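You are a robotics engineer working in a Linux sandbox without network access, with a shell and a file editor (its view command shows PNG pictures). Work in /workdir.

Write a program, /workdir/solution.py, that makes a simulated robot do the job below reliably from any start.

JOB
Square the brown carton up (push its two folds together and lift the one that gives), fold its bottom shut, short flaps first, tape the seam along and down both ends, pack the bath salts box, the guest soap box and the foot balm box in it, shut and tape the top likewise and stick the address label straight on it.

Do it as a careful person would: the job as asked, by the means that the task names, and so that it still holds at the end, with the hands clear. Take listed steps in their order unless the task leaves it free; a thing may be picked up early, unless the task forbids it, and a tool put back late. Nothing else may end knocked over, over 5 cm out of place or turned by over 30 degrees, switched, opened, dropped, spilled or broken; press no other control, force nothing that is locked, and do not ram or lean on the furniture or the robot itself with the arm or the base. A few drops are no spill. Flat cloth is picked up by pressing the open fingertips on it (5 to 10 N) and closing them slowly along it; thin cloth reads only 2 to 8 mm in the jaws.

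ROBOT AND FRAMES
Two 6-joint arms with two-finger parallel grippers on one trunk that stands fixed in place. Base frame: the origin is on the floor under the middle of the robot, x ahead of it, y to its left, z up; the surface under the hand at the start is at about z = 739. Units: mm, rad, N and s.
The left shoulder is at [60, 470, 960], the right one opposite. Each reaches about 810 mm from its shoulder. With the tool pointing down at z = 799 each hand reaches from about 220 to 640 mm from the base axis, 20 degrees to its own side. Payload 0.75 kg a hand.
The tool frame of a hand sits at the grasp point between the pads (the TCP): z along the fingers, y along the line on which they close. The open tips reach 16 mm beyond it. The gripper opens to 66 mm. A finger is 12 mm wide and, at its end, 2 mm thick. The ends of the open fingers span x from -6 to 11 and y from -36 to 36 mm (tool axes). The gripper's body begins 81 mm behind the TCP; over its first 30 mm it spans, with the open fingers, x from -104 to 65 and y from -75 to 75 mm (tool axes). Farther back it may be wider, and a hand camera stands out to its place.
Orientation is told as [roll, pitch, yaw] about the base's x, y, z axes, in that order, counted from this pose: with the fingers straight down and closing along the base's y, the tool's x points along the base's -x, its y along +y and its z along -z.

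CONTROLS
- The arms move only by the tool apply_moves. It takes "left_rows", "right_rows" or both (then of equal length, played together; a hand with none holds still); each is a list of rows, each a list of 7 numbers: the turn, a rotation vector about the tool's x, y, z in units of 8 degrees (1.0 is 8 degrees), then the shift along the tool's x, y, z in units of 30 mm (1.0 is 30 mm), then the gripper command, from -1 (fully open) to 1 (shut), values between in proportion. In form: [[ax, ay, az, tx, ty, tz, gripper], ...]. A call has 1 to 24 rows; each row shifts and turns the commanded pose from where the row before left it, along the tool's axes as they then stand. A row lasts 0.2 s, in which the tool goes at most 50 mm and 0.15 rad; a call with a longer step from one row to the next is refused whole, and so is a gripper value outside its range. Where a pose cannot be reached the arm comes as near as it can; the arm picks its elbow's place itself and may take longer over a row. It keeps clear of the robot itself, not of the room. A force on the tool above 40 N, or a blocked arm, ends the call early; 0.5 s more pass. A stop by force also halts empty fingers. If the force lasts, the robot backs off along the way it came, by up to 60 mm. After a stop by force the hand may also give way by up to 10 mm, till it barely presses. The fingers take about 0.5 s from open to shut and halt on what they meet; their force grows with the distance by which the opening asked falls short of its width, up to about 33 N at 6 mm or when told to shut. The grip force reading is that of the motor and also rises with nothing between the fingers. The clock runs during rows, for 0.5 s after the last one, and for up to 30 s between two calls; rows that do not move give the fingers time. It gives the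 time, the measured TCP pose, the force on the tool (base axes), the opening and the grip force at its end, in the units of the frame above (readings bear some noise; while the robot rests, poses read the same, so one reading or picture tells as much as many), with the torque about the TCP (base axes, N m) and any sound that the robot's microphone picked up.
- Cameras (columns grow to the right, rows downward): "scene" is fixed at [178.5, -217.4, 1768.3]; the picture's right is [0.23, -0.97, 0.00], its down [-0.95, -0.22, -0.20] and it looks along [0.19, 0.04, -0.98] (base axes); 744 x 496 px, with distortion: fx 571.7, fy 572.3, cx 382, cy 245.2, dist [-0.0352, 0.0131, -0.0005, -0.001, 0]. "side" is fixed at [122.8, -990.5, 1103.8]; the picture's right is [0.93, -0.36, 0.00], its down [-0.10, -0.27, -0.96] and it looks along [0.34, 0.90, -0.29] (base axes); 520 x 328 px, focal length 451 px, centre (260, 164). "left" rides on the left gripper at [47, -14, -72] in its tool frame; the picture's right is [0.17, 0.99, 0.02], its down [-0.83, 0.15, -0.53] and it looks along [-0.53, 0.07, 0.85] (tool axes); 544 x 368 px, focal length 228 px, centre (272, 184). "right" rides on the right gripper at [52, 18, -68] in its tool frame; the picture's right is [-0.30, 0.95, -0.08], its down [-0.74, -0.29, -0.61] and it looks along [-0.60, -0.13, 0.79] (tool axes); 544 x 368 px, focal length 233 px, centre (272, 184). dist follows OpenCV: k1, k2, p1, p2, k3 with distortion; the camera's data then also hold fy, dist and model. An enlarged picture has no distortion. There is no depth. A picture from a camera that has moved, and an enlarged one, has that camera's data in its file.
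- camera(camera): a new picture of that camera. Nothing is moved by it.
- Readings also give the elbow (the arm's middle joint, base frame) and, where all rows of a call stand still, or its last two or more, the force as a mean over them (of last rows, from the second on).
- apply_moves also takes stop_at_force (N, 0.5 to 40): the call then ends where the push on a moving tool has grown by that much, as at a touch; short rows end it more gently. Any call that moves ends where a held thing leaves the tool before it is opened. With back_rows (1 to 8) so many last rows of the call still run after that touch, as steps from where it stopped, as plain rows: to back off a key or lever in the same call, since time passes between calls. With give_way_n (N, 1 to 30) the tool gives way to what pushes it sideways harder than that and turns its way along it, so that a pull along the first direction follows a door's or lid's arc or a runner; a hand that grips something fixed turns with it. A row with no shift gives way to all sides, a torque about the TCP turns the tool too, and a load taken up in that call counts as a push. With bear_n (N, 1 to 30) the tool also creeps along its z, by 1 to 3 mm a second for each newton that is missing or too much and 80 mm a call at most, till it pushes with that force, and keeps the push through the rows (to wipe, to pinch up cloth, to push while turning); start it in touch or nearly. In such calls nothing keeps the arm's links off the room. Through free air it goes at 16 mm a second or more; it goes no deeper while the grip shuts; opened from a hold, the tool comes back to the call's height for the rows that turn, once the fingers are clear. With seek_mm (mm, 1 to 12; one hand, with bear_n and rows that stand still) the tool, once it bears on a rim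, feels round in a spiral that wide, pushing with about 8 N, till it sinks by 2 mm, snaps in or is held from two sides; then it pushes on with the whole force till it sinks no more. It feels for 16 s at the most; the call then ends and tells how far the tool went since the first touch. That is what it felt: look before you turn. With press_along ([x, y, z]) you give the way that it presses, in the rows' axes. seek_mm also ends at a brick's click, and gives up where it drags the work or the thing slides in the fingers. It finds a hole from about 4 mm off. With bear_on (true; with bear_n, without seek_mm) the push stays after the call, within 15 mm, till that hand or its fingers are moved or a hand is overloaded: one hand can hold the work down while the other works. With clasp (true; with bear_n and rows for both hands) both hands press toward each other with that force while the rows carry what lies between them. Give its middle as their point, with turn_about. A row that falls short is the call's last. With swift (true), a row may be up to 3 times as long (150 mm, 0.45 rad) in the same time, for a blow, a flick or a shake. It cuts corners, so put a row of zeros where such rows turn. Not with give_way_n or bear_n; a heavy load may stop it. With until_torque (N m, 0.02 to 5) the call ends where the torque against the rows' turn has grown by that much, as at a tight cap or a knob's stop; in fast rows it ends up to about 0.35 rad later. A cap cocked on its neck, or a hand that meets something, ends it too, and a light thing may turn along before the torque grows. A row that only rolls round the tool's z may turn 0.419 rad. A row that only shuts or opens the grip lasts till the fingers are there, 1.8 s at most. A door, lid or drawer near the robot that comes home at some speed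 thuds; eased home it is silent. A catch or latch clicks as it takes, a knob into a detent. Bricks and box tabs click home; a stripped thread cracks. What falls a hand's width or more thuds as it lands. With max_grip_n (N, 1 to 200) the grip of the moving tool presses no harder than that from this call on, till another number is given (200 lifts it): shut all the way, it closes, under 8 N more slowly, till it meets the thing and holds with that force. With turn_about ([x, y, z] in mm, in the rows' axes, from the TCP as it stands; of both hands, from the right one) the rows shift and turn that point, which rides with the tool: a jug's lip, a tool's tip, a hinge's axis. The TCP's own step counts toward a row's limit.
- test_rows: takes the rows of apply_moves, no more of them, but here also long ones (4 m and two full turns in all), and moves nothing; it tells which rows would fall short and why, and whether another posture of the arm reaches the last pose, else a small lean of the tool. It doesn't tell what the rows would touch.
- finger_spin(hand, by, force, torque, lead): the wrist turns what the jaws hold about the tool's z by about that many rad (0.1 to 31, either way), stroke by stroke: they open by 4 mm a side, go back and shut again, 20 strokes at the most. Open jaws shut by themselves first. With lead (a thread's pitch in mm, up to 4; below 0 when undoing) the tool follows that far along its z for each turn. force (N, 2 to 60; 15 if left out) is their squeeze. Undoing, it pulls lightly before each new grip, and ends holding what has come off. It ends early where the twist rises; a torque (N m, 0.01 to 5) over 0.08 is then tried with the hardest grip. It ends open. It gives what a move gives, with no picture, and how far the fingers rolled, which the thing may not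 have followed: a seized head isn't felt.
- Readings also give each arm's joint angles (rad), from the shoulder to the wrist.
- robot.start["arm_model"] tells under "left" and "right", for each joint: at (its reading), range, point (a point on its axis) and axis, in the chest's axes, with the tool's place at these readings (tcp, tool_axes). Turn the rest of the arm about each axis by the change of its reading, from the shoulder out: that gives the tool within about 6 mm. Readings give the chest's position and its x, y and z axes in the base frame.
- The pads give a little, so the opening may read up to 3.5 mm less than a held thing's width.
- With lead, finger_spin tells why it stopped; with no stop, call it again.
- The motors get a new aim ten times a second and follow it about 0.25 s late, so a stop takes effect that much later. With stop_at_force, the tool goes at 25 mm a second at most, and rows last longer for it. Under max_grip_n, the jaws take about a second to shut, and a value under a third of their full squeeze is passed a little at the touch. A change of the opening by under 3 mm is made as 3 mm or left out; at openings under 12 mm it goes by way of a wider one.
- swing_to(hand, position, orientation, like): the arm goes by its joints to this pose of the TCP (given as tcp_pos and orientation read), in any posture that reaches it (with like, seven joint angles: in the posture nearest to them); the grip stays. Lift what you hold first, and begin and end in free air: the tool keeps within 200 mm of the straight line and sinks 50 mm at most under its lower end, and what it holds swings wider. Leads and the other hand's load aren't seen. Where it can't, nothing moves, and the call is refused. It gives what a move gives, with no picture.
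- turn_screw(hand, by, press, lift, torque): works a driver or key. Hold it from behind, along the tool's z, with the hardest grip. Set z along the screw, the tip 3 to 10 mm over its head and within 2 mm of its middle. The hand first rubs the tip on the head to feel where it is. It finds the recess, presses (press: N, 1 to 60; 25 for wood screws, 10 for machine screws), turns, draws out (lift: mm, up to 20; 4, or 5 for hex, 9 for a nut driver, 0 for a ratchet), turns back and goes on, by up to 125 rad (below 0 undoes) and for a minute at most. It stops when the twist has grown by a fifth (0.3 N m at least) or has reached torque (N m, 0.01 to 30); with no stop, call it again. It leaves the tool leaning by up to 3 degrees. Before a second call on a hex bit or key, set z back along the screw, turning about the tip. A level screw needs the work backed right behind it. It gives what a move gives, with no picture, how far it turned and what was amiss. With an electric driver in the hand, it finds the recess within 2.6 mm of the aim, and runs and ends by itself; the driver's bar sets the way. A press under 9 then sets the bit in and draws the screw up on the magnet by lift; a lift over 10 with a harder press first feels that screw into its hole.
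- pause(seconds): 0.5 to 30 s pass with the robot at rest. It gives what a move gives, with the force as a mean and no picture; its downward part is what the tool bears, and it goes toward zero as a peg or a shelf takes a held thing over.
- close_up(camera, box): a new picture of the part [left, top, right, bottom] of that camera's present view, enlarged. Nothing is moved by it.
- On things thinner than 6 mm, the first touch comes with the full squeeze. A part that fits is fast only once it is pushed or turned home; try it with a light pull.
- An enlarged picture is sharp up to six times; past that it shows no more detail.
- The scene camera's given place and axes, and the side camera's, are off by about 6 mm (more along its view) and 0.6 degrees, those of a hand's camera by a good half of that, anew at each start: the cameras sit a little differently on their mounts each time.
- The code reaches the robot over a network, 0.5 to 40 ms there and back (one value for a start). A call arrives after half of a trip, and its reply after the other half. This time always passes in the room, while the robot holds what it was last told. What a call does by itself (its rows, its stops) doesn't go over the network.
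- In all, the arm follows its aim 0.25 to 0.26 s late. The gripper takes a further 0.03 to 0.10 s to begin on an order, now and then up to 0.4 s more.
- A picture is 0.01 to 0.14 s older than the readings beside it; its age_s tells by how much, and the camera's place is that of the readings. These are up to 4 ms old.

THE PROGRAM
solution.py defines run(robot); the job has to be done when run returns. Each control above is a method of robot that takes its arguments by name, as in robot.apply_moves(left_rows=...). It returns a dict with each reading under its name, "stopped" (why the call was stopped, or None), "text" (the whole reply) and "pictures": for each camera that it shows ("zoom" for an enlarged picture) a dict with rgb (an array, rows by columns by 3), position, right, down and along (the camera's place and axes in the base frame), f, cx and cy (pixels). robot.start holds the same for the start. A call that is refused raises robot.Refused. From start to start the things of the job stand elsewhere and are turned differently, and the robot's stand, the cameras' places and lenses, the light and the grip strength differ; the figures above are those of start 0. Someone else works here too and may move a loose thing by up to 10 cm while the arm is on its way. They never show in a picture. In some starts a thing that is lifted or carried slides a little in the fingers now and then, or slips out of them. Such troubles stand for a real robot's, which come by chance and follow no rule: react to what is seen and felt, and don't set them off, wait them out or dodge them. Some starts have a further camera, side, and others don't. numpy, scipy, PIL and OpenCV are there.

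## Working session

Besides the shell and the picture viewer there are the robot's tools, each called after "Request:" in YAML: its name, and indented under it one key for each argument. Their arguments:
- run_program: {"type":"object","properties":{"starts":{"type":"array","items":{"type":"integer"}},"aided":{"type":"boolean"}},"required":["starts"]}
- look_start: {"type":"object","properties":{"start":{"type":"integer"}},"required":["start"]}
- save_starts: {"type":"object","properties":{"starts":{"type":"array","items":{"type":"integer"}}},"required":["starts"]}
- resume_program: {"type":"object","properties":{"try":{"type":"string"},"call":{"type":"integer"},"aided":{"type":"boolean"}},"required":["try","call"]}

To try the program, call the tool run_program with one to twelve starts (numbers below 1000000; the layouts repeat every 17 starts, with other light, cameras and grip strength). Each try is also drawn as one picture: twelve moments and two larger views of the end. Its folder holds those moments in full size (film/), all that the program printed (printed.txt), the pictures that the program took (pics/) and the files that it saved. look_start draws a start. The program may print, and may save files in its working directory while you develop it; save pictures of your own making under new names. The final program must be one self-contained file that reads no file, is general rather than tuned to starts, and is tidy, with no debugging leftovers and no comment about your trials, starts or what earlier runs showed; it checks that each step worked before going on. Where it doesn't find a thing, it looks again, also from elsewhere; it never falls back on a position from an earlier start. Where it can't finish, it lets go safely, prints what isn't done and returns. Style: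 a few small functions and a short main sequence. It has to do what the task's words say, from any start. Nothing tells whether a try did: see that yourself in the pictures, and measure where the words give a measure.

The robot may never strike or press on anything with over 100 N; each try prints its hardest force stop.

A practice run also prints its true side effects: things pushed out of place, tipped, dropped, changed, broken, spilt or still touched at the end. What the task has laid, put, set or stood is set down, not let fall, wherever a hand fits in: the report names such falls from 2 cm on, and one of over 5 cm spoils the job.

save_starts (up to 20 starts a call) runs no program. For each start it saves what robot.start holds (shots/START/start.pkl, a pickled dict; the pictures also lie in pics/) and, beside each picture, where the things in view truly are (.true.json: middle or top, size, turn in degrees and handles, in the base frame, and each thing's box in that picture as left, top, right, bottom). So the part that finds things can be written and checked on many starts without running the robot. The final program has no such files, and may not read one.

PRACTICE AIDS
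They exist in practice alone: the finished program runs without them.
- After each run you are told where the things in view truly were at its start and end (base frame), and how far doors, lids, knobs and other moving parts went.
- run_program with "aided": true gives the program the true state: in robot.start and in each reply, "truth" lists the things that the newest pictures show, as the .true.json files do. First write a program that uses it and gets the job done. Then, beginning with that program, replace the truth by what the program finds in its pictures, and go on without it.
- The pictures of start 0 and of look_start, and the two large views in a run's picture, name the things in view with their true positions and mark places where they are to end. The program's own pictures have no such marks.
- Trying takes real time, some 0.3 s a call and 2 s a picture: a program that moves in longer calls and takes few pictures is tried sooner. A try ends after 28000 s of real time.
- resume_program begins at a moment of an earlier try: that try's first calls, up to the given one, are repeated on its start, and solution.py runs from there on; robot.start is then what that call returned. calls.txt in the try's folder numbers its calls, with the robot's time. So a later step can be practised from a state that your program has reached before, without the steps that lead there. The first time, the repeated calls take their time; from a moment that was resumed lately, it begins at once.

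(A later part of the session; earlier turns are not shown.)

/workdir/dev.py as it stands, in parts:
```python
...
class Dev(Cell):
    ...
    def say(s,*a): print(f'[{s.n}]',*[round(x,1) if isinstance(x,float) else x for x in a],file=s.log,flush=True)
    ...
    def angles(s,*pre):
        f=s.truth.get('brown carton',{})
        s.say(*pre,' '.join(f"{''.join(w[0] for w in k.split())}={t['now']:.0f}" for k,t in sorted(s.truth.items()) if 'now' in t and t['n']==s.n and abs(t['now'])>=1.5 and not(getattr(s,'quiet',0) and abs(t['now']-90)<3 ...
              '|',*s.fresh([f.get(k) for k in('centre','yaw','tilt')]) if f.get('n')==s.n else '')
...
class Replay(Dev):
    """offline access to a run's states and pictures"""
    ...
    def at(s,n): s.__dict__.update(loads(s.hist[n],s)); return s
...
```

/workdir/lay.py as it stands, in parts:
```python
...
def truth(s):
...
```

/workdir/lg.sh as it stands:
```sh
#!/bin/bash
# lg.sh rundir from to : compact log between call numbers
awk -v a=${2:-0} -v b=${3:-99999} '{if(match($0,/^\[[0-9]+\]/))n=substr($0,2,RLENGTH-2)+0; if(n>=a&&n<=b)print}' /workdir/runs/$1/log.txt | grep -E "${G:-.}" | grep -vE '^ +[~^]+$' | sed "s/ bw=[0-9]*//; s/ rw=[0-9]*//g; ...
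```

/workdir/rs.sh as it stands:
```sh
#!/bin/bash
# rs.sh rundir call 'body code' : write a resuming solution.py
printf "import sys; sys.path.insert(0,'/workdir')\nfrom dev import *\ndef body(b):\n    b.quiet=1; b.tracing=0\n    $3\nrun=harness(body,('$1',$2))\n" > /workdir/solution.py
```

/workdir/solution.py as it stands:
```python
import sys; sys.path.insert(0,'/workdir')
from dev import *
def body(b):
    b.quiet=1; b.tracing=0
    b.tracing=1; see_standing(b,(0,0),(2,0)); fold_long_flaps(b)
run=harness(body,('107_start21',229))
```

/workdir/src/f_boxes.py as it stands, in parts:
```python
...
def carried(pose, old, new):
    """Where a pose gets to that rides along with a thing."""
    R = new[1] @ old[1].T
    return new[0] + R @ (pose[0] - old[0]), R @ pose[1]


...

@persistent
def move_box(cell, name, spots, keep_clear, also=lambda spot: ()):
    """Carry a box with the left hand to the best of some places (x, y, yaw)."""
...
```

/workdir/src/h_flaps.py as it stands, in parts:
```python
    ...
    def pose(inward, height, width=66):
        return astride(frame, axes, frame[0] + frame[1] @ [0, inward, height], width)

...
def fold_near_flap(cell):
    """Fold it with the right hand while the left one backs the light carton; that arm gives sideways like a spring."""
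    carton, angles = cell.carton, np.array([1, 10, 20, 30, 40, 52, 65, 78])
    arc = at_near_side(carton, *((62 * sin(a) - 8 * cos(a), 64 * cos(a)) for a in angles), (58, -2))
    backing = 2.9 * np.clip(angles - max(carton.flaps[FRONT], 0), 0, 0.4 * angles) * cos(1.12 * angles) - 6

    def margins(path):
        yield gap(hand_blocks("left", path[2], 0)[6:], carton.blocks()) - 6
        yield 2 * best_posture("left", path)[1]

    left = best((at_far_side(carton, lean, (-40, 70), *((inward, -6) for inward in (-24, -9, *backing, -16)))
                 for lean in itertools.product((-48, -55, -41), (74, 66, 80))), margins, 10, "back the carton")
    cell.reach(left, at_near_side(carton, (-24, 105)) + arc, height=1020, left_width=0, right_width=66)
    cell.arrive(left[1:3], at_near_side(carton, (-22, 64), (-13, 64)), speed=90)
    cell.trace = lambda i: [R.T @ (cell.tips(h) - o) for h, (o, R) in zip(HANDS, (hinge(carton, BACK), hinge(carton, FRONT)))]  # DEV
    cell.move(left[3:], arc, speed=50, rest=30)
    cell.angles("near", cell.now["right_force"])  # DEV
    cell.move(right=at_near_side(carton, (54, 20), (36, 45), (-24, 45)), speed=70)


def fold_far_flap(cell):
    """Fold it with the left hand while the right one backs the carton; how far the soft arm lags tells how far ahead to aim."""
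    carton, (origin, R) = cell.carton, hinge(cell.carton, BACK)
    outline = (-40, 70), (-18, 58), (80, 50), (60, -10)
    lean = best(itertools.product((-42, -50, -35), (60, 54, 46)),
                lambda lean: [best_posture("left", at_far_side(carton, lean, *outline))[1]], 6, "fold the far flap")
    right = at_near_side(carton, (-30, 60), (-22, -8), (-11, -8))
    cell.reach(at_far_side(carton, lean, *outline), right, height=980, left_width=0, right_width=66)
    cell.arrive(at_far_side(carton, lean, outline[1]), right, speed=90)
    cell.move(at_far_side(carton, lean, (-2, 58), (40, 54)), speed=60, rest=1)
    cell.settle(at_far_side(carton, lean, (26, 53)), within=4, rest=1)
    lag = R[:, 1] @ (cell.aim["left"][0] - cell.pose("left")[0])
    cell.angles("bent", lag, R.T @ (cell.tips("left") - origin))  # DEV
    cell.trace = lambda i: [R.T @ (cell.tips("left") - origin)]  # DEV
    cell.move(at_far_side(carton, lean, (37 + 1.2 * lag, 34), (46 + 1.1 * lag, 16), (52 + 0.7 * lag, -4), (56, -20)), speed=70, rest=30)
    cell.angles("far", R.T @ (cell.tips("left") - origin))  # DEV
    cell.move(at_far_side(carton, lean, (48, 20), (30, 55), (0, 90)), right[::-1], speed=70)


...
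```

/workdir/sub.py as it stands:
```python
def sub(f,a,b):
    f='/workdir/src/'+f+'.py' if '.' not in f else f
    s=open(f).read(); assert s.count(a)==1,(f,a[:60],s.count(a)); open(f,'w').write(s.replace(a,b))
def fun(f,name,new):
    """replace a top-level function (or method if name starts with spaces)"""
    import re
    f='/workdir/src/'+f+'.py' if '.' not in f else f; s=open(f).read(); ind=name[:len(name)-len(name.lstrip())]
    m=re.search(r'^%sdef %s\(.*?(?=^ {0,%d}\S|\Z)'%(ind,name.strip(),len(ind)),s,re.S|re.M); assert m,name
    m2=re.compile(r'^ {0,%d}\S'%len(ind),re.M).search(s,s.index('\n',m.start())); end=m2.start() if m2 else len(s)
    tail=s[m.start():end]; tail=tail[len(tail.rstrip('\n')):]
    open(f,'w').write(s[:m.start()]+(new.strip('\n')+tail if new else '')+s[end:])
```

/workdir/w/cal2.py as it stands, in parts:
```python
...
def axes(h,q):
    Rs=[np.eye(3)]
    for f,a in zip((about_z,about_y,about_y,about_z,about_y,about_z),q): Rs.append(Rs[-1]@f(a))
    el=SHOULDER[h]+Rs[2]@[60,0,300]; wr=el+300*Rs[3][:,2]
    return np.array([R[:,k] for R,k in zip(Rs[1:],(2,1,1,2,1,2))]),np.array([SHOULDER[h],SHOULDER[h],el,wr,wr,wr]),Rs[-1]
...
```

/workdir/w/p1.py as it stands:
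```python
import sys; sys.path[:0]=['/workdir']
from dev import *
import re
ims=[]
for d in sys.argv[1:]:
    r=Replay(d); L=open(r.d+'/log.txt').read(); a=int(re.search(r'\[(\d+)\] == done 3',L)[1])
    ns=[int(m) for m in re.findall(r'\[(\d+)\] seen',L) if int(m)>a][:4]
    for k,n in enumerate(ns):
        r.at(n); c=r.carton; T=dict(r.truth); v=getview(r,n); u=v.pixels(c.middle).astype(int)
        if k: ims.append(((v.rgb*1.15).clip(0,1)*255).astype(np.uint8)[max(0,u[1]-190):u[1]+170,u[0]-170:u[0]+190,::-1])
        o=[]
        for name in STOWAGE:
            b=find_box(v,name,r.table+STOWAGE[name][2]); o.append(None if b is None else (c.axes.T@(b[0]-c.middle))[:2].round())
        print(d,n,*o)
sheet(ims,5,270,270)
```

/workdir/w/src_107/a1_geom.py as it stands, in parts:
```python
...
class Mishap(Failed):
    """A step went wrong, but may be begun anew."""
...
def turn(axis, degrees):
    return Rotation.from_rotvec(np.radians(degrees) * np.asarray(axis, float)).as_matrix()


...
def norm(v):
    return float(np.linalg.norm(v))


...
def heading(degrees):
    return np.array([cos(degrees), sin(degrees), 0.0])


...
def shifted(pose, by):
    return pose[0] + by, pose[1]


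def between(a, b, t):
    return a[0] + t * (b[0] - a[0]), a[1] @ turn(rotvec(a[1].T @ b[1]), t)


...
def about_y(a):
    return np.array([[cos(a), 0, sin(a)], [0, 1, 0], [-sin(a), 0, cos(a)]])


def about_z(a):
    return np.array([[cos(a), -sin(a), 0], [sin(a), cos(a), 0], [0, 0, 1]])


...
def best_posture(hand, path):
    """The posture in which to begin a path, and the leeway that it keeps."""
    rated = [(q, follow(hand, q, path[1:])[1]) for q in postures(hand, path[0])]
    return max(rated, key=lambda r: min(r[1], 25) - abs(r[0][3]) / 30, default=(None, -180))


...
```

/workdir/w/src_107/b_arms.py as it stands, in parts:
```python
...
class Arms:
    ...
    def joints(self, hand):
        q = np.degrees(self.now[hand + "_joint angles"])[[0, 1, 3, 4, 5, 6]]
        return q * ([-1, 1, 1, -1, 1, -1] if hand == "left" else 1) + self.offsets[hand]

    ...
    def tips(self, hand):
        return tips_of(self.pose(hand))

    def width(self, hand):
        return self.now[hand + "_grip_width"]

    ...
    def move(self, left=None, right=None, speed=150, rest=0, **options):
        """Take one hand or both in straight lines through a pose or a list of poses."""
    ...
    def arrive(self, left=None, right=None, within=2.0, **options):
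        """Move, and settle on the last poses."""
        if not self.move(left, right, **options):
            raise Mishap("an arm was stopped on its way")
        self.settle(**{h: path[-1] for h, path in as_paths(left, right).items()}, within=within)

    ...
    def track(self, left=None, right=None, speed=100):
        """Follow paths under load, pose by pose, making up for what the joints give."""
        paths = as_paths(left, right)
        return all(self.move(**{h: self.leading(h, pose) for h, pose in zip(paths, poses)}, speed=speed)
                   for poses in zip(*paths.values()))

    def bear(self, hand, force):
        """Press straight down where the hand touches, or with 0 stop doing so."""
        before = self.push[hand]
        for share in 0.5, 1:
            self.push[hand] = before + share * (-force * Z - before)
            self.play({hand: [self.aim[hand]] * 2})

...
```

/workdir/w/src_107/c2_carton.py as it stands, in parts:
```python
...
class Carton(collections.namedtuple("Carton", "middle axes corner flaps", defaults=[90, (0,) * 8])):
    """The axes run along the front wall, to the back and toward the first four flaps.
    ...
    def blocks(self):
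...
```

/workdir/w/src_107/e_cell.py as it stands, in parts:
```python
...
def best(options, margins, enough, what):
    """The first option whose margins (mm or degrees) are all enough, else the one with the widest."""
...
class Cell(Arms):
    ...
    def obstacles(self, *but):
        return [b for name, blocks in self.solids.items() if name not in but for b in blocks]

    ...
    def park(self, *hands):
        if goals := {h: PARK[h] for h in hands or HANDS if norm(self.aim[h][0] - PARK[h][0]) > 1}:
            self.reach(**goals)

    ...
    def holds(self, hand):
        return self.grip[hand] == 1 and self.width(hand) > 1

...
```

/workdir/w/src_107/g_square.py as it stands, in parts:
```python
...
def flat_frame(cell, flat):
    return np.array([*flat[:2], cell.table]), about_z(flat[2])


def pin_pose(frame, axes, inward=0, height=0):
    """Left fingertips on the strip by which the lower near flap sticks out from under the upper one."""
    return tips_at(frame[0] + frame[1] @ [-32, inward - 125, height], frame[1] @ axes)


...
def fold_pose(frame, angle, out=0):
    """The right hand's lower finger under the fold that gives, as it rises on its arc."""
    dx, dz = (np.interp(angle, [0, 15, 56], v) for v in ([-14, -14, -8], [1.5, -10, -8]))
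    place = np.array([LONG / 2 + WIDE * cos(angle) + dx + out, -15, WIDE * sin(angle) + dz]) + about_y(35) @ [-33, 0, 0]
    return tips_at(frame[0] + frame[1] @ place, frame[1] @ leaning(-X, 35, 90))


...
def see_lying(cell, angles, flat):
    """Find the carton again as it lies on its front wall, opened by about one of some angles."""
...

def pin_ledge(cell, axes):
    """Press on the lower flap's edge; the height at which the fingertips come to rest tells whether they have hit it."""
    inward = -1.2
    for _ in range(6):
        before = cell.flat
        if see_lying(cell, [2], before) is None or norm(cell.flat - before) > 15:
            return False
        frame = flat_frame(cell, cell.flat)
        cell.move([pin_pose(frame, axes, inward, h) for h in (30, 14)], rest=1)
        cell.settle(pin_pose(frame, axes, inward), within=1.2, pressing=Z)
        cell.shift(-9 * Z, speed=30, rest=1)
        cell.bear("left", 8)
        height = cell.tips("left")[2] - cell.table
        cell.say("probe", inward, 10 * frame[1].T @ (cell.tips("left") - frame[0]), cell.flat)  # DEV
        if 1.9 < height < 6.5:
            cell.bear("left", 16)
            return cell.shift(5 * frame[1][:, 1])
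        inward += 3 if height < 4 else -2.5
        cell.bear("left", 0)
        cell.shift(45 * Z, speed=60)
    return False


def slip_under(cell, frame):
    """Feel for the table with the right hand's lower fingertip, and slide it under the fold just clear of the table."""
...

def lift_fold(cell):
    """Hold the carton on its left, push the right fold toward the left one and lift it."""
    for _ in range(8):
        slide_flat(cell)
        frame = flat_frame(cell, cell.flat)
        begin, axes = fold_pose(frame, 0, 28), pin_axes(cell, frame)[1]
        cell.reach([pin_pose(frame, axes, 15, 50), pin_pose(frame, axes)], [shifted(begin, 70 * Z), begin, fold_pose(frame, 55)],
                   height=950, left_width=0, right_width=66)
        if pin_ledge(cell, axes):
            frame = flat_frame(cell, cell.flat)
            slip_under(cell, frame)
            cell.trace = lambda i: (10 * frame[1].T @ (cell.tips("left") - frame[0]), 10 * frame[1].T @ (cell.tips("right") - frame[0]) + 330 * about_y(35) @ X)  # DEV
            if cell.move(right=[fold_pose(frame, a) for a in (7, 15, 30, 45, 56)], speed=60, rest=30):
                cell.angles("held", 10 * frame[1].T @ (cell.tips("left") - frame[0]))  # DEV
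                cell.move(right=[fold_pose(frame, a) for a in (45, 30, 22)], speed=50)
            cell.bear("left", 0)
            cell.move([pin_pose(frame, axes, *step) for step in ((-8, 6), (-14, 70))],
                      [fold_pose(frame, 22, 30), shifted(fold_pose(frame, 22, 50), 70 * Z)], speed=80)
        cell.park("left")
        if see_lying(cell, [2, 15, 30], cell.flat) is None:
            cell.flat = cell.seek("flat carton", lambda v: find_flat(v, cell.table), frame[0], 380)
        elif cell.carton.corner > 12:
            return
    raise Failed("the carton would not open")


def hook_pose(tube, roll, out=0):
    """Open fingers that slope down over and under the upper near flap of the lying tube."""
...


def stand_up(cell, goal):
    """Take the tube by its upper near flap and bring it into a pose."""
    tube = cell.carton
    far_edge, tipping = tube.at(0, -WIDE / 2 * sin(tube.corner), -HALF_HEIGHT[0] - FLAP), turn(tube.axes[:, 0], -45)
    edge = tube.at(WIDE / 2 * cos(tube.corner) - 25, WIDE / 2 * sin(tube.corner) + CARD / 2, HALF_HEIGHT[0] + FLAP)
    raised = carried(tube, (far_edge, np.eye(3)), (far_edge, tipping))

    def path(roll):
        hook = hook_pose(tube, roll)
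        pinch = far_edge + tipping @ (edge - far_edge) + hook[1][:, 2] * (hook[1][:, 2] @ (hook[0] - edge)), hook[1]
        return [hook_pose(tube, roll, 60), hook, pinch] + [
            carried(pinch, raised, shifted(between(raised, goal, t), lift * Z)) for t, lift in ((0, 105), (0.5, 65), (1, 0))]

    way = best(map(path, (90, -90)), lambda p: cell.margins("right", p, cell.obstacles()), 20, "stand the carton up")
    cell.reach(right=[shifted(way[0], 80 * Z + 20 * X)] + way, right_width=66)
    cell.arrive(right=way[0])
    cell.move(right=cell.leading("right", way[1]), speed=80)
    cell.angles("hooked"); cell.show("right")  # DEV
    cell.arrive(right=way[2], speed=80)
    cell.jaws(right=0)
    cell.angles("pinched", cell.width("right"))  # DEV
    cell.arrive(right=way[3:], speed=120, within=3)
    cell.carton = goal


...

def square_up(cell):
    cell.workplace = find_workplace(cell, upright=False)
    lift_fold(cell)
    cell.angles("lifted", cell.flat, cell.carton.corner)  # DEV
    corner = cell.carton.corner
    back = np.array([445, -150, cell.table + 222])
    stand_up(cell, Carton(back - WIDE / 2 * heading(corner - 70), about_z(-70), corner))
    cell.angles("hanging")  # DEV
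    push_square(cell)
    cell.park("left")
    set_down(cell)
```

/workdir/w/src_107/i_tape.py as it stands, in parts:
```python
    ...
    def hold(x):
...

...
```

```bash
cd /workdir; ./lg.sh $(ls runs | tail -1)
```

```text
[230] seen 1 [393 -174 -52 87 0 89 0 91] [87] [390 -174 868]
[235] [24 -4 -10] [-20 -10 60]
[236] [23 -3 -10] [-20 -2 57] fbf=2
[237] [22 -5 -10] [-21 8 54] fbf=4 | [325 -221 894 -52 101]
[238] [21 -14 -12] [-22 18 49] fbf=5 | [332 -217 901 -52 104]
[239] [20 -24 -15] [-21 26 42] fbf=5 | [340 -212 907 -53 107]
[240] [20 -36 -15] [-22 36 33] btf=2 fbf=2 | [350 -204 906 -53 107]
[241] [20 -50 -11] [-23 45 18] btf=6 fbf=2 | [362 -195 891 -53 100]
[242] [21 -57 -8] [-22 51 4] btf=6 fbf=2 | [370 -188 876 -52 93]
[244] [22 -62 -7] [-21 56 -3] btf=3 fbf=2 | [376 -182 868 -53 90]
[244] near [-6 -4 7] btf=3 fbf=2
[248] seen 1 [385 -178 -52 87 3 89 0 92] [86] [383 -179 868] | [320 -223 868 -52 90]
[258] bent 48 [24 23 53] bbf=20 fbf=2 | [317 -226 868 -53 89]
[259] [14 43 38] bbf=48 fbf=2 | [319 -231 868 -54 90]
[260] [23 98 21] bbf=73 fbf=2
[261] [24 95 0] btf=4 fbf=2 | [324 -225 868 -54 90]
[263] [24 71 -2] btf=18 fbf=2 | [341 -212 868 -54 91]
[263] far [24 71 -2] btf=18 fbf=2
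[266] seen 2 [421 -158 -56 87 3 90 52 92] [96] [418 -158 867] | [353 -199 868 -56 90]
[267] STOP ["left hand out of reach approached as far as the arm can: row 15 (row 15: the arm can't take that pose from this posture; short by 37 mm and 04 rad)"]
[275] [-112 0 22] [116 0 23] -56 -0 roll -0 bbf=53 btf=7
[276] [-112 0 22] [116 -0 22] -56 0 roll -0 bbf=53 btf=7 | [354 -197 881 -56 90]
[277] [-112 0 22] [116 0 22] -53 0 roll -0 bbf=53 btf=7 | [328 -215 882 -54 90]
[278] [-112 0 22] [116 0 21] -54 0 roll 0 bbf=52 btf=7 | [328 -214 868 -54 90]
[282] STOP ["left hand out of reach approached as far as the arm can: row 8 (row 8: the arm can't take that pose from this posture; short by 26 mm and 087 rad)"]
[285] seen 1 [394 -173 -54 87 3 88 52 91] [77] [392 -173 868]
[290] [24 -8 -8] [-21 -10 58] bbf=52 btf=7
[291] [25 -3 -11] [-21 -1 56] bbf=52 btf=7 fbf=2
[292] [23 -6 -10] [-21 9 53] bbf=52 btf=6 fbf=6 | [326 -217 888 -55 99]
[293] [23 -14 -12] [-22 18 49] bbf=52 btf=6 fbf=6 | [332 -213 895 -55 102]
[294] [23 -23 -14] [-22 27 44] bbf=52 btf=6 fbf=7 | [339 -209 900 -55 104]
[295] [23 -33 -14] [-22 35 33] bbf=52 btf=8 fbf=2 | [347 -203 907 -54 109]
[296] [24 -45 -15] [-23 51 35] bbf=52 btf=11 fbf=2 | [358 -195 910 -54 111]
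[297] [25 -50 -9] [-23 62 38] bbf=53 btf=10 fbf=2 | [366 -190 915 -54 115]
[298] STOP ['stopped in row 3 (right hand): the force on the tool passed its limit at 40 N (the readings are from after the stop); the commanded pose is now the measured 
[298] [25 -54 -9] [-24 68 40] bbf=52 btf=10 fbf=2 | [370 -186 917 -54 116]
[298] near [-0 0 1] bbf=52 btf=10 fbf=2
[304] seen 1 [381 -179 -58 88 3 90 52 92] [76] [379 -179 867] | [313 -218 868 -58 90]
[312] [24 -5 -3] [-19 -8 62] bbf=52 btf=8 fbf=2
[313] [24 -5 -8] [-19 -0 61] bbf=52 btf=7 fbf=3
[314] [24 -7 -10] [-20 9 57] bbf=52 btf=6 fbf=7 | [314 -216 874 -58 93]
[315] [24 -2 -8] [-20 20 54] bbf=52 btf=9 fbf=4 | [309 -218 913 -58 113]
[316] [25 -8 -8] [-20 33 55] bbf=53 btf=10 fbf=7 | [317 -213 915 -58 115]
[317] [25 -14 -8] [-20 47 57] bbf=60 btf=10 fbf=10 | [325 -207 920 -58 118]
[318] [24 -17 -8] [-20 60 57] bbf=65 btf=9 fbf=13 | [333 -202 923 -58 121]
[319] [25 -23 -8] [-21 70 58] bbf=65 btf=9 fbf=13 | [340 -197 926 -58 124]
[320] STOP ['stopped in row 2 (right hand): the force on the tool passed its limit at 40 N (the readings are from after the stop); the commanded pose is now the measured 
[320] [25 -31 -10] [-22 73 56] bbf=60 btf=8 fbf=2 | [346 -193 928 -58 127]
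[320] near [1 0 -0] bbf=60 btf=8 fbf=2
[326] seen 2 [304 -224 -58 87 3 89 52 87] [79] [340 -199 855] | [235 -263 868 -57 90]
[332] [-112 3 23] [116 2 24] -57 0 roll 0 bbf=52 btf=7 | [234 -261 868 -58 90]
[333] [-112 3 24] [116 2 24] -57 0 roll 1 bbf=52 btf=7 | [235 -261 880 -58 89]
[334] [-111 3 24] [117 1 24] -54 0 roll 1 bbf=52 btf=7 | [326 -217 882 -55 89]
[335] [-112 4 23] [116 1 24] -54 0 roll 0 bbf=52 btf=7 | [327 -215 868 -55 90]
[340] seen 1 [393 -174 -55 87 3 88 51 89] [80] [391 -174 867]
[340] Traceback (most recent call last):
 File "/workdir/dev.py" line 78 in run
 try: body(b)
 File "solution.py" line 5 in body
 b.tracing=1; see_standing(b,(0,0),(2,0)); fold_long_flaps(b)
 File "/workdir/src/h_flaps.py" line 196 in fold_long_flaps
 raise Failed("the long flaps would not fold")
dev.Failed: the long flaps would not fold
[340] END t 595 real 203
```

```bash
cd /workdir; python3 - <<'E'
from sub import *
sub('h_flaps','''(58, -2))
    backing = 2.9 * np.clip(angles - max(carton.flaps[FRONT], 0), 0, 0.4 * angles) * cos(1.12 * angles) - 6
''','''(54, -2))
    backing = [24, 32, 38, 40, 38, 30, 16, 0] * np.clip((angles + 10 - 1.3 * carton.flaps[FRONT]) / 15, 0, 1) - 6
    height = 30 if carton.flaps[BACK] < 20 else -6
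''')
sub('h_flaps','(62 * sin(a) - 8 * cos(a), 64 * cos(a))','(56 * sin(a) - 8 * cos(a), 64 * cos(a))')
sub('h_flaps','*((inward, -6) for inward in','*((inward, height) for inward in')
sub('h_flaps','(37 + 1.2 * lag, 34), (46 + 1.1 * lag, 16), (52 + 0.7 * lag, -4), (56, -20)','(37 + lag, 34), (44 + 0.65 * lag, 16), (48 + 0.3 * lag, -4), (50, -20)')
E
./rs.sh 107_start21 229 'b.tracing=1; see_standing(b,(0,0),(2,0)); fold_long_flaps(b)'
```

```text
(no output)
```

Request:
resume_program:
  try: "107_start21"
  call: 229
  aided: true

```text
start 21: the program ran to its end; ended at 495 s after 42 calls; force stops 0; side effects: gift carton back bottom is still touched; gift carton front bottom is still touched; picture: runs/110_start21/film.png
truly, at the start (base frame, mm): bath salts box middle [356.0, 174.0, 763.0], turned -98.0 degrees; brown carton inside top [448.0, -141.0, 820.0], turned -125.0 degrees; guest soap box middle [463.0, 300.0, 758.0], turned 178.0 degrees; foot balm box middle [367.0, 39.0, 761.0], turned -101.0 degrees; address label middle [503.0, 50.0, 817.0], turned -100.0 degrees; brown carton back bottom flap middle [325.0, -238.0, 752.0], turned to 0.0 degrees (shut 90.0, open 0.0); brown carton right bottom flap middle [308.0, -269.0, 746.0], turned to -0.0 degrees (shut 90.0, open 0.0); brown carton front bottom flap middle [412.0, -115.0, 743.0], turned to 0.0 degrees (shut 90.0, open 0.0); brown carton left bottom flap middle [435.0, -89.0, 750.0], turned to 0.0 degrees (shut 90.0, open 0.0); label feeder middle [529.0, 46.0, 779.0], turned -100.0 degrees; brown carton back wall middle [398.0, -289.0, 752.0], turned to 178.0 degrees (shut 90.0, open 0.0); brown carton left wall middle [505.0, -138.0, 750.0], turned to 2.0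 degrees (shut 90.0, open 0.0); brown carton back top flap middle [470.0, -340.0, 752.0], turned to 0.0 degrees (shut 90.0, open 0.0); brown carton front top flap middle [557.0, -218.0, 743.0], turned to 0.0 degrees (shut 90.0, open 0.0); brown carton left top flap middle [574.0, -187.0, 750.0], turned to 0.0 degrees (shut 90.0, open 0.0)
truly, at the end (base frame, mm): brown carton middle [331.0, -222.0, 868.0], turned -53.0 degrees; bath salts box middle [356.0, 174.0, 763.0], turned -98.0 degrees; brown carton inside top [392.0, -175.0, 912.0], turned -53.0 degrees; guest soap box middle [463.0, 300.0, 758.0], turned 178.0 degrees; foot balm box middle [457.0, 202.0, 761.0], turned -90.0 degrees; address label middle [503.0, 50.0, 817.0], turned -100.0 degrees; brown carton left bottom flap middle [348.0, -120.0, 915.0], turned to 90.1 degrees (shut 90.0, open 0.0); brown carton left wall middle [326.0, -89.0, 868.0], turned to 87.4 degrees (shut 90.0, open 0.0); brown carton front bottom flap middle [361.0, -199.0, 918.0], turned to 90.3 degrees (shut 90.0, open 0.0); brown carton back bottom flap middle [427.0, -157.0, 918.0], turned to 90.3 degrees (shut 90.0, open 0.0); brown carton back wall middle [457.0, -134.0, 868.0], turned to 92.6 degrees (shut 90.0, open 0.0); brown carton left top flap middle [326.0, -89.0, 783.0], turned to -0.4 degrees (shut 90.0, open 0.0); brown carton right bottom flap middle [440.0, -235.0, 915.0], turned to 90.0 degrees (shut 90.0, open 0.0); brown carton front top flap middle [331.0, -222.0, 779.0], turned to 0.4 degrees (shut 90.0, open 0.0); brown carton back top flap middle [456.0, -134.0, 779.0], turned to 1.6 degrees (shut 90.0, open 0.0); brown carton right wall middle [462.0, -266.0, 868.0], turned to 87.4 degrees (shut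 90.0, open 0.0)
truly, parts that move: brown carton back bottom flap turns from 90 (shut) to 0 (open) degrees: 0 at the start, 0 to 90.3 on the way, 90.3 at the end; brown carton right bottom flap turns from 90 (shut) to 0 (open) degrees: -0 at the start, -0 to 90 on the way, 90 at the end; brown carton front bottom flap turns from 90 (shut) to 0 (open) degrees: 0 at the start, 0 to 90.3 on the way, 90.3 at the end; brown carton left bottom flap turns from 90 (shut) to 0 (open) degrees: 0 at the start, 0 to 90.1 on the way, 90.1 at the end; brown carton back wall turns from 90 (shut) to 0 (open) degrees: 178 at the start, 91.5 to 178 on the way, 92.6 at the end; brown carton left wall turns from 90 (shut) to 0 (open) degrees: 2 at the start, 2 to 88.5 on the way, 87.4 at the end; brown carton back top flap turns from 90 (shut) to 0 (open) degrees: 0 at the start, 0 to 4.2 on the way, 1.6 at the end; brown carton front top flap turns from 90 (shut) to 0 (open) degrees: 0 at the start, -2.3 to 1.9 on the way, 0.4 at the end
```

```bash
cd /workdir; W=120 ./lg.sh $(ls runs | tail -1) | head -30
```

```text
[230] seen 1 [393 -174 -52 87 0 89 0 91] [87] [390 -174 868]
[235] [24 3 27] [-19 -10 60] | [324 -222 868 -52 90]
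[236] [22 4 27] [-20 -3 57] bbf=3 fbf=6
[237] [21 2 27] [-22 4 53] bbf=6 fbf=12 | [327 -222 870 -52 91]
[238] [21 -0 27] [-22 14 49] bbf=7 fbf=18 | [331 -219 868 -53 90]
[239] [20 -1 27] [-21 24 45] bbf=7 btf=2 fbf=28
[240] [22 -2 28] [-21 35 38] bbf=7 btf=2 fbf=41 | [333 -218 868 -52 90]
[241] [23 -5 28] [-21 46 27] bbf=5 btf=2 fbf=58
[242] [24 -8 26] [-21 53 15] bbf=2 btf=3 fbf=75 | [335 -216 868 -52 90]
[244] [25 -16 26] [-21 57 4] bbf=2 btf=4 ftf=-2
[244] near [-1 0 10] bbf=2 btf=4 ftf=-2
[248] seen 1 [400 -172 -52 87 51 90 0 90] [92] [396 -172 868]
[256] bent 46 [24 22 51] bbf=19 fbf=52 ftf=2 | [331 -221 868 -52 90]
[257] [15 24 46] bbf=23 fbf=52 ftf=2
[258] [15 30 36] bbf=38 fbf=52 ftf=2
[259] [17 36 15] bbf=73 fbf=52 ftf=2
[261] [20 52 5] btf=2 fbf=52 ftf=2
[261] far [20 52 5] btf=2 fbf=52 ftf=2
[264] seen 1 [397 -178 -52 87 52 90 52 90] [92] [394 -178 868]
[271] seen 1 [396 -177 -53 88 90 90 90 90] [89] [394 -178 868] btf=2
[271] held [-2 -3 1] btf=2
[271] END t 494 real 91
```

```bash
cd /workdir; python3 - <<'E'
from sub import *
sub('h_flaps','(37 + lag, 34), (44 + 0.65 * lag, 16)','(37 + 1.1 * lag, 34), (44 + 0.7 * lag, 16)')
E
for s in 27 28 30; do echo "## $s"; G='probe|under (22|0) |held|lifted|hooked|pinched|hanging|over' W=110 ./lg.sh 107_start$s 50 280 | awk '{k=$2" "$3; if(k!=p)print; p=k}' | cut -c1-95 | head -24; done
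```

```text
## 27
[69] STOP ['stopped in row 4 (left hand): the held thing left the tool; the commanded pose is n
[105] probe -1 [-305 -1241 73] [488 -201 -111]
[114] probe -3 [-303 -1262 67] [490 -204 -111]
[123] probe -6 [-307 -1310 43] [491 -207 -111]
[139] under 22 3 3 10 [1 0 -1]
[143] under 0 3 9 10 [2 -3 2]
[145] held [-309 -1310 39] lw=2 | [500 -194 732 -111 0]
[161] probe -1 [-294 -1222 124] [501 -192 -111]
[170] probe -3 [-306 -1271 65] [503 -195 -111]
[179] probe -6 [-313 -1305 41] [504 -198 -111]
[195] under 22 1 -5 8 [-0 0 0]
[200] under 0 1 5 2 [1 -3 2]
[202] held [-314 -1306 38] lw=2 | [512 -187 732 -111 0]
[220] probe -1 [-310 -1238 69] [513 -185 -111]
[229] probe -3 [-310 -1263 63] [514 -187 -112]
[245] under 22 1 -8 12 [1 -2 1]
[251] under 0 1 16 -2 [6 -6 9]
[253] held [-315 -1273 38] lw=2 | [525 -179 777 -111 24]
[260] lifted [503 -232 -108] 12 lw=2 | [498 -231 766 -111 18]
[264] hooked lw=2 | [502 -232 736 -110 2]
[267] pinched 0 lw=2 | [502 -232 732 -110 0]
[268] hanging lw=2
[273] over lw=2
## 28
[100] probe -1 [-311 -1240 85] [496 -227 -131]
[109] probe -3 [-302 -1279 22] [495 -228 -131]
[126] under 22 -13 -7 28 [1 -2 1]
[131] under 0 -13 1 17 [1 -2 2]
[133] held [-300 -1291 0] lw=2 | [509 -223 776 -132 24]
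[167] probe -1 [-318 -1287 2] [490 -245 -127]
[176] probe 1 [-308 -1196 92] [492 -246 -127]
[184] probe -0 [-318 -1263 34] [492 -247 -127]
[204] under 22 -15 2 11 [1 -1 0]
[208] under 0 -15 13 11 [8 -2 2]
[210] held [-332 -1258 29] lw=54 | [499 -250 732 -127 0]
[217] lifted [499 -246 -126] 19 lw=22
[220] hooked lw=21
[223] pinched 2 bbf=-4 lw=22 | [534 -276 813 -125 39]
[224] hanging bbf=-16 lw=32 | [360 -104 886 -70 76]
[229] over bbf=-30 ftf=2 lbf=4 lw=48 | [383 -149 867 -71 60]
## 30
[80] probe -1 [-299 -1263 33] [447 -103 -85]
[101] under 22 -5 0 14 [-0 3 -3]
[105] under 0 -5 -4 14 [1 6 -4]
[107] held [-307 -1270 12] lw=2 | [447 -97 735 -86 0]
[125] probe -1 [-329 -1273 11] [450 -91 -86]
[137] probe 1 [-282 -1189 98] [450 -91 -86]
[145] probe -0 [-328 -1270 10] [451 -95 -86]
[154] probe 2 [-283 -1202 100] [452 -95 -86]
[164] probe -0 [-320 -1238 40] [453 -98 -85]
[185] under 22 -7 1 14 [0 1 -2]
[189] under 0 -7 0 14 [4 4 -3]
[191] held [-322 -1234 38] lw=54 | [453 -102 735 -86 0]
[198] lifted [454 -97 -85] 18 lw=22
[202] hooked lw=20
[205] pinched 2 bbf=-4 ftf=2 lw=22 | [498 -96 814 -84 39]
[207] hanging lw=31 | [322 -55 943 -70 89]
[212] over lw=135 | [411 -308 937 -63 87]
[262] STOP ['stopped in row 1 (right hand): the held thing left the tool; the commanded pose is
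```

```bash
cd /workdir && python3 - <<'E'
from dev import *
r=Replay('107_start28')
for n in range(220,232):
    r.at(n); t=r.truth
    f=t.get('back bottom flap'); p,R=r.pose('right')
    print(n,round(r.now['t']),r.tips('right').round(),r.width('right'),r.now['right_force'],f['n'],(R.T@(np.array(f['centre'])-p)).round(), np.array(t['brown carton']['centre']))
E
ls runs/107_start28/film | tr '\n' ' '
```

```text
220 367 [ 370. -299.  767.] 66.0 [-1.7, -2.1, 2.5] 220 [28. -5. -9.] [ 500. -251.  732.]
221 370 [ 441. -354.  912.] 66.0 [1.6, 2.0, -3.6] 221 [27. 24. 12.] [ 523. -271.  797.]
222 371 [ 442. -353.  914.] 66.0 [0.1, 0.9, -4.1] 222 [27. 23. 14.] [ 524. -271.  798.]
223 373 [ 443. -353.  914.] 2.4 [2.6, 2.5, -0.4] 223 [27. -2. 16.] [ 534. -276.  813.]
224 376 [ 438. -130. 1027.] 2.4 [-7.4, -6.2, -4.8] 224 [28.  0.  8.] [ 360. -104.  886.]
225 382 [ 438. -129. 1027.] 2.4 [-8.5, -6.0, -4.7] 225 [28. -0.  8.] [ 360. -103.  886.]
226 383 [ 438. -129. 1027.] 2.4 [-9.2, -6.2, -4.8] 226 [28. -0.  8.] [ 360. -103.  886.]
227 388 [ 452. -144. 1028.] 2.6 [-2.6, -9.6, -4.0] 227 [28. -1.  8.] [ 383. -149.  867.]
228 394 [ 452. -144. 1028.] 2.6 [-3.4, -10.0, -4.1] 228 [28. -1.  8.] [ 383. -149.  867.]
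229 395 [ 452. -144. 1028.] 2.6 [-2.6, -9.9, -4.4] 229 [28. -1.  8.] [ 383. -149.  867.]
230 399 [ 436. -126. 1026.] 2.4 [-5.8, -4.7, -3.6] 230 [28. -1.  7.] [359. -99. 883.]
231 404 [ 437. -127. 1026.] 2.4 [-4.6, -4.0, -3.3] 231 [28. -1.  7.] [ 359. -100.  884.]
00_0s.png 01_20s.png 02_46s.png 03_73s.png 04_101s.png 05_137s.png 06_180s.png 07_227s.png 08_290s.png 09_359s.png 10_451s.png 11_532s.png 
```

```bash
cd /workdir && cat > w/tube.py <<'E'
import sys; sys.path.insert(0,'/workdir')
from dev import *
for d in sorted(glob.glob('/workdir/runs/%s_*'%sys.argv[1])):
    m=re.search(r'\[(\d+)\] hooked',open(d+'/log.txt').read())
    if not m: continue
    r=Replay(d).at(int(m[1])); tube=r.carton; corner=tube.corner
    goal=Carton(np.array([445,-150,r.table+222])-WIDE/2*heading(corner-70),about_z(-70),corner)
    far_edge, tipping = tube.at(0, -WIDE / 2 * sin(tube.corner), -HALF_HEIGHT[0] - FLAP), turn(tube.axes[:, 0], -45)
    raised = carried(tube, (far_edge, np.eye(3)), (far_edge, tipping))
    edge = tube.at(WIDE / 2 * cos(tube.corner) - 25, WIDE / 2 * sin(tube.corner) + CARD / 2, HALF_HEIGHT[0] + FLAP)
    hook = hook_pose(tube, 90); pinch = far_edge + tipping @ (edge - far_edge) + hook[1][:, 2] * (hook[1][:, 2] @ (hook[0] - edge)), hook[1]
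    way=[pinch]+[carried(pinch, raised, shifted(between(raised, goal, t), lift * Z)) for t, lift in ((0, 105), (0.5, 65), (1, 0))]
    P=[Carton(*carried(raised,pinch,between(a,b,t)),corner).blocks() for a,b in zip(way,way[1:]) for t in np.linspace(0,1,6)]
    r.at(int(m[1])+4); f=r.truth.get('back bottom flap'); p,R=r.pose('right')
    print(d[-2:],round(tube.yaw),{k:(round(min(g)),int(np.argmin(g))) for k,b in r.solids.items() for g in [[gap(B,b) for B in P]] if min(g)<40},f and (R.T@(np.array(f['centre'])-p)).round(), r.truth['brown carton']['centre'][2]-r.table//1)
E
python3 w/tube.py 107
```

```text
18 -78 {'feeder': (37, 8)} [27. -1. 16.] 206.0
21 -120 {'leaflet': (1, 0), 'feeder': (13, 13)} [31. 26.  9.] 67.0
22 -89 {} [23. -3. 19.] 206.0
25 -76 {'leaflet': (30, 2)} [21. -5. 16.] 206.0
26 -114 {'leaflet': (35, 3), 'feeder': (37, 9)} [22.  6. 21.] 207.0
27 -109 {'feeder': (14, 10)} [179. 140. 327.] 4.0
28 -127 {'leaflet': (25, 0), 'feeder': (9, 10)} [28.  0.  8.] 156.0
29 -79 {} [21.  5. 25.] 0.0
30 -86 {} [24.  5. 21.] 204.0
31 -104 {'leaflet': (5, 3), 'feeder': (16, 10)} [19. -2. 12.] 166.0
32 -104 {'leaflet': (4, 2)} [23. -2. 15.] 212.0
33 -87 {'feeder': (9, 2)} [20.  5. 18.] 208.0
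```

```bash
cd /workdir && python3 - <<'E'
from sub import *
fun('g_square','pin_ledge','''def lies_still(cell):
    before = cell.flat
    return see_lying(cell, [2], before) is not None and norm(cell.flat - before) < 18


def pin_ledge(cell, axes):
    """Feel the upper flap's height, run the fingertips against its edge and press on the strip of the lower flap before it."""
    def press():
        cell.bear("left", 8)
        cell.say("probe", 10 * frame[1].T @ (cell.tips("left") - frame[0]), cell.flat)  # DEV
        return cell.tips("left")[2] - cell.table

    frame = flat_frame(cell, cell.flat)
    cell.arrive([pin_pose(frame, axes, 12, height) for height in (35, 15)], rest=1)
    top = press()
    for inward, depth in (6, 3.8), (9, 4.8), (13, 3):
        cell.bear("left", 0)
        cell.arrive([pin_pose(frame, axes, *step) for step in ((2, top + 14), (-8, top + 14), (-8, top - depth))], speed=60, within=0.7)
        cell.track([pin_pose(frame, axes, step, top - depth) for step in (-2, inward)], speed=25)
        cell.say("probe at", 10 * frame[1].T @ (cell.tips("left") - frame[0]))  # DEV
        if 4 < top - press() < 7.3:
            cell.bear("left", 16)
            return True
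    return False
''')
sub('g_square','''def lift_fold(cell):
    """Hold the carton on its left, push the right fold toward the left one and lift it."""
''','''def raise_fold(cell, frame):
    """Push the right fold toward the left one and up, as long as the left fingertips hold. Gives the angle that it is let down to."""
    pinned = cell.tips("left")[2]
    slip_under(cell, frame)
    cell.trace = lambda i: (10 * frame[1].T @ (cell.tips("left") - frame[0]), 10 * frame[1].T @ (cell.tips("right") - frame[0]) + 330 * about_y(35) @ X)  # DEV
    if not cell.move(right=[fold_pose(frame, a) for a in (7, 18)], speed=60) or abs(cell.tips("left")[2] - pinned) > 1.7:
        return 7
    cell.move(right=[fold_pose(frame, a) for a in (30, 45, 56)], speed=60, rest=30)
    cell.angles("held", 10 * frame[1].T @ (cell.tips("left") - frame[0]))  # DEV
    cell.move(right=[fold_pose(frame, a) for a in (45, 30)], speed=50)
    return 22 if abs(cell.tips("left")[2] - pinned) < 1.7 else 7


def lift_fold(cell):
    """Open the flat carton far enough for the fingers to get in."""
''')
sub('g_square','''        if pin_ledge(cell, axes):
            frame = flat_frame(cell, cell.flat)
            slip_under(cell, frame)
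            cell.trace = lambda i: (10 * frame[1].T @ (cell.tips("left") - frame[0]), 10 * frame[1].T @ (cell.tips("right") - frame[0]) + 330 * about_y(35) @ X)  # DEV
            if cell.move(right=[fold_pose(frame, a) for a in (7, 15, 30, 45, 56)], speed=60, rest=30):
                cell.angles("held", 10 * frame[1].T @ (cell.tips("left") - frame[0]))  # DEV
                cell.move(right=[fold_pose(frame, a) for a in (45, 30, 22)], speed=50)
            cell.bear("left", 0)
            cell.move([pin_pose(frame, axes, *step) for step in ((-8, 6), (-14, 70))],
                      [fold_pose(frame, 22, 30), shifted(fold_pose(frame, 22, 50), 70 * Z)], speed=80)
        cell.park("left")
''','''        if lies_still(cell) and pin_ledge(cell, axes) and lies_still(cell):
            frame = flat_frame(cell, cell.flat)
            angle = raise_fold(cell, frame)
            cell.move(right=[fold_pose(frame, angle, out) for out in (0, 30)], speed=50)
            cell.move(right=shifted(fold_pose(frame, angle, 44), 70 * Z), speed=80)
        cell.bear("left", 0)
        cell.move([pin_pose(frame, axes, *step) for step in ((-8, 12), (-14, 70))], speed=80)
        cell.park()
''')
sub('g_square','''    def path(roll):
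        hook = hook_pose(tube, roll)
        pinch = far_edge + tipping @ (edge - far_edge) + hook[1][:, 2] * (hook[1][:, 2] @ (hook[0] - edge)), hook[1]
        return [hook_pose(tube, roll, 60), hook, pinch] + [
            carried(pinch, raised, shifted(between(raised, goal, t), lift * Z)) for t, lift in ((0, 105), (0.5, 65), (1, 0))]

    way = best(map(path, (90, -90)), lambda p: cell.margins("right", p, cell.obstacles()), 20, "stand the carton up")
''','''    def path(roll, back, lift):
        hook = hook_pose(tube, roll)
        pinch = far_edge + tipping @ (edge - far_edge) + hook[1][:, 2] * (hook[1][:, 2] @ (hook[0] - edge)), hook[1]
        steps = [(t, [-back * (1 - t * t), 0, lift - 90 * t]) for t in np.linspace(0, 1, 5)] + [(1, 0)]
        return [hook_pose(tube, roll, 60), hook, pinch] + [carried(pinch, raised, shifted(between(raised, goal, t), by)) for t, by in steps]

    def margins(way):
        yield from cell.margins("right", way[3:], cell.obstacles())
        yield 4 * best_posture("right", way)[1]
        for pose in way[3:-1]:
            yield gap(Carton(*carried(raised, way[2], pose), tube.corner).blocks(), cell.obstacles("trunk")) / 2

    way = best(itertools.starmap(path, itertools.product((90, -90), (20, 50), (140, 120))), margins, 18, "stand the carton up")
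    cell.say("stand", np.array(list(margins(way))).round())  # DEV
''')
sub('g_square','''    cell.angles("pinched", cell.width("right"))  # DEV
''','''    cell.angles("pinched", cell.width("right"))  # DEV
    if not cell.holds("right"):
        raise Mishap("the fingers missed the flap")
''')
sub('g_square','def square_up(cell):','@persistent\ndef square_up(cell):')
E
W=150 ./lg.sh 107_start22 333 373 | head -12; W=330 ./lg.sh 107_start25 283 350 | head -9; python3 w/p1.py 107_start18 107_start26 107_start29 107_start32 107_start33 2>&1 | tail -20
```

```text
[333] seen 1 [404 -160 -51 92 0 0 0 0] [81] [410 -161 786] | [468 -111 786 -51 90]
[367] STOP ['stopped in row 11 (right hand): the force on the tool passed its limit at 40 N (the readings are from after the stop); the commanded pose
[368] thud
[373] seen 7 [459 -221 -53 92 0 0 0 0] [79] [462 -221 786] | [522 -172 786 -53 90]
[373] step(cell *arguments)
 File "/workdir/src/k_pack.py" line 62 in pack_box
 if not is_packed(cell name):
 File "/workdir/src/k_pack.py" line 36 in is_packed
 cell.solids["carton"] = keep_in_place(cell).blocks()
 File "/workdir/src/j_flip.py" line 84 in keep_in_place
 clear_boxes(cell working_room(carton))
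 File "/workdir/src/f_boxes.py" line 90 in clear_boxes
[283] seen 1 [406 -160 -54 92 0 0 0 0] [86] [409 -158 792] | [470 -111 792 -54 90]
[319] STOP ['the right forearm leant on something up to 13 N']
[320] STOP ['the right forearm leant on something up to 28 N']
[321] STOP ['the right forearm leant on something up to 37 N' 'hardest press of base trunk or arm so far: 33 N']
[322] STOP ['right hand out of reach approached as far as the arm can: row 1 (row 1: joint 2 at its end (1 is at the shoulder); short by 6 mm and 017 rad)' 'the right forearm leant on something up to 47 N' 'hardest press of base trunk or arm so far: 38 N' 'stopped in row 1 (right hand): the arm was blocked (forearm on something 
[323] STOP ['the right forearm leant on something up to 10 N' 'hardest press of base trunk or arm so far: 38 N']
[324] STOP ['the right forearm leant on something up to 9 N' 'hardest press of base trunk or arm so far: 38 N']
[325] STOP ['hardest press of base trunk or arm so far: 38 N']
[326] STOP ['hardest press of base trunk or arm so far: 38 N']
107_start18 286 None None None
107_start18 321 [-16.  10.] None None
107_start18 323 [-16.  10.] None None
107_start18 359 [-15.   9.] [48. 19.] None
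107_start26 312 [-203.  261.] None None
107_start26 345 [-18.  13.] None None
107_start26 347 [-18.  13.] None None
107_start26 383 [-18.  13.] [-221.  116.] None
107_start29 280 None [-251.  206.] None
107_start29 323 [-17.  12.] [-251.  206.] None
107_start29 325 [-17.  12.] [-251.  206.] None
107_start29 378 [-18.  12.] [46. 25.] None
107_start32 315 None [-222.  264.] None
107_start32 347 [-18.  15.] [-222.  263.] None
107_start32 349 [-18.  15.] [-222.  263.] None
107_start32 392 [-18.  15.] [-230.   63.] None
107_start33 332 [-216.  187.] None None
107_start33 365 [-18.  13.] None None
107_start33 367 [-19.  13.] None None
107_start33 399 [-20.  13.] [43. 28.] None
```

```bash
cd /workdir && python3 - <<'E'
from dev import *
for d,ns in (('107_start22',range(358,370)),('107_start25',range(312,324))):
  r=Replay(d)
  for n in ns:
    r.at(n); f=r.truth.get('bath salts box'); p,R=r.pose('right')
    print(n,r.tips('right').round(),r.joints('right').round(),r.width('right'),np.round(r.now['right_force']),(R.T@(np.array(f['centre'])-p)).round() if f['n']==n else '', r.truth['brown carton']['centre'] if r.truth['brown carton']['n']==n else '')
E
grep -c leant runs/107_*/log.txt | tr '\n' ' '
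```

```text
358 [366. 102. 779.] [ 60.  56.  54.  10.  47. -22.] 65.9 [0. 0. 2.] [32. -3. 30.] [468.0, -111.0, 786.0]
359 [366. 102. 782.] [ 60.  56.  54.  10.  47. -23.] 65.9 [ 7. 11. -4.] [33. -3. 33.] [468.0, -111.0, 786.0]
360 [365. 102. 747.] [ 60.  59.  54.  10.  44. -23.] 65.9 [-6. -8.  2.] [18. -4.  1.] [468.0, -111.0, 786.0]
361 [366. 103. 750.] [ 60.  59.  54.  10.  43. -23.] 65.9 [ 6. 12. -3.] [21. -3.  3.] [468.0, -111.0, 786.0]
362 [366. 103. 750.] [ 60.  59.  55.  10.  43. -23.] 52.0 [2. 5. 0.] [21. -3.  3.] [468.0, -111.0, 786.0]
363 [366. 101. 854.] [ 59.  51.  49.   9.  57. -21.] 52.0 [ 1.  1. -6.] [16. -2. 31.] [468.0, -111.0, 786.0]
364 [ 409. -130.  951.] [43. 11. 98.  2. 47.  4.] 52.0 [-1.  1.  0.] [13. -0. 29.] [542.0, -193.0, 786.0]
365 [ 409. -131.  951.] [43. 11. 98.  2. 47.  4.] 52.0 [ 5.  5. -4.] [13. -1. 29.] [542.0, -194.0, 786.0]
366 [ 408. -132.  954.] [43. 10. 98.  2. 47.  4.] 52.0 [ 4.  6. -4.] [13.  0. 29.] [542.0, -194.0, 786.0]
367 [ 438. -108.  920.] [ 43.  15. 102.   3.  28.  -0.] 52.0 [-2. -2.  4.] [14. -1. 28.] [552.0, -189.0, 785.0]
368 [ 437. -107.  920.] [ 43.  15. 102.   4.  28.  -1.] 61.0 [2. 1. 1.] [123.  91. 133.] [551.0, -193.0, 786.0]
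369 [ 410. -131.  958.] [43. 10. 98.  2. 47.  5.] 61.0 [ 1. -0. -3.] [ 91.  85. 201.] [522.0, -172.0, 786.0]
312 [ 287. -737. 1017.] [-49.  -1.  96.  -0.  85. -49.] 65.9 [-2.  3. -1.] [-168.  786.  279.] [470.0, -111.0, 792.0]
313 [463.  69. 829.] [52. 59. 38.  4. 58. -9.] 65.9 [ -8. -11.   0.] [50. -3. 73.] [474.0, -87.0, 784.0]
314 [463.  69. 830.] [52. 59. 38.  4. 58. -9.] 65.9 [ -9. -11.   0.] [50. -3. 73.] [474.0, -87.0, 784.0]
315 [463.  69. 830.] [52. 59. 38.  4. 58. -9.] 65.9 [ -9. -11.   0.] [50. -3. 73.] [474.0, -87.0, 784.0]
316 [463.  69. 790.] [ 52.  62.  41.   4.  53. -10.] 65.9 [-1.  2.  3.] [33. -2. 37.] [470.0, -94.0, 778.0]
317 [466.  66. 788.] [ 52.  62.  41.   4.  53. -10.] 65.9 [-6. -8.  1.] [32.  1. 36.] [469.0, -97.0, 777.0]
318 [468.  66. 790.] [ 52.  62.  40.   4.  53. -10.] 65.9 [-3. -4. -0.] [33.  2. 37.] [469.0, -97.0, 777.0]
319 [472.  71. 785.] [ 52.  62.  41.   4.  50. -10.] 65.9 [ -6. -11.  17.] [37.  4. 28.] [469.0, -98.0, 777.0]
320 [473.  75. 782.] [ 52.  64.  39.   5.  50. -11.] 65.9 [-12. -17.  16.] [39.  3. 24.] [469.0, -99.0, 777.0]
321 [473.  75. 781.] [ 52.  64.  39.   5.  51. -11.] 65.9 [ -6. -14.  22.] [39.  3. 24.] [469.0, -99.0, 777.0]
322 [472.  74. 782.] [ 52.  64.  39.   5.  51. -11.] 65.9 [ -8. -12.   6.] [39.  3. 25.] [469.0, -99.0, 777.0]
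323 [473.  75. 786.] [ 52.  64.  38.   4.  52. -11.] 0.0 [-2. -2.  3.] [41.  3. 27.] [469.0, -98.0, 776.0]
runs/107_start18/log.txt:0 runs/107_start21/log.txt:0 runs/107_start22/log.txt:0 runs/107_start25/log.txt:6 runs/107_start26/log.txt:0 runs/107_start27/log.txt:0 runs/107_start28/log.txt:0 runs/107_start29/log.txt:0 runs/107_start30/log.txt:0 runs/107_start31/log.txt:0 runs/107_start32/log.txt:0 runs/107_start33/log.txt:0 
```

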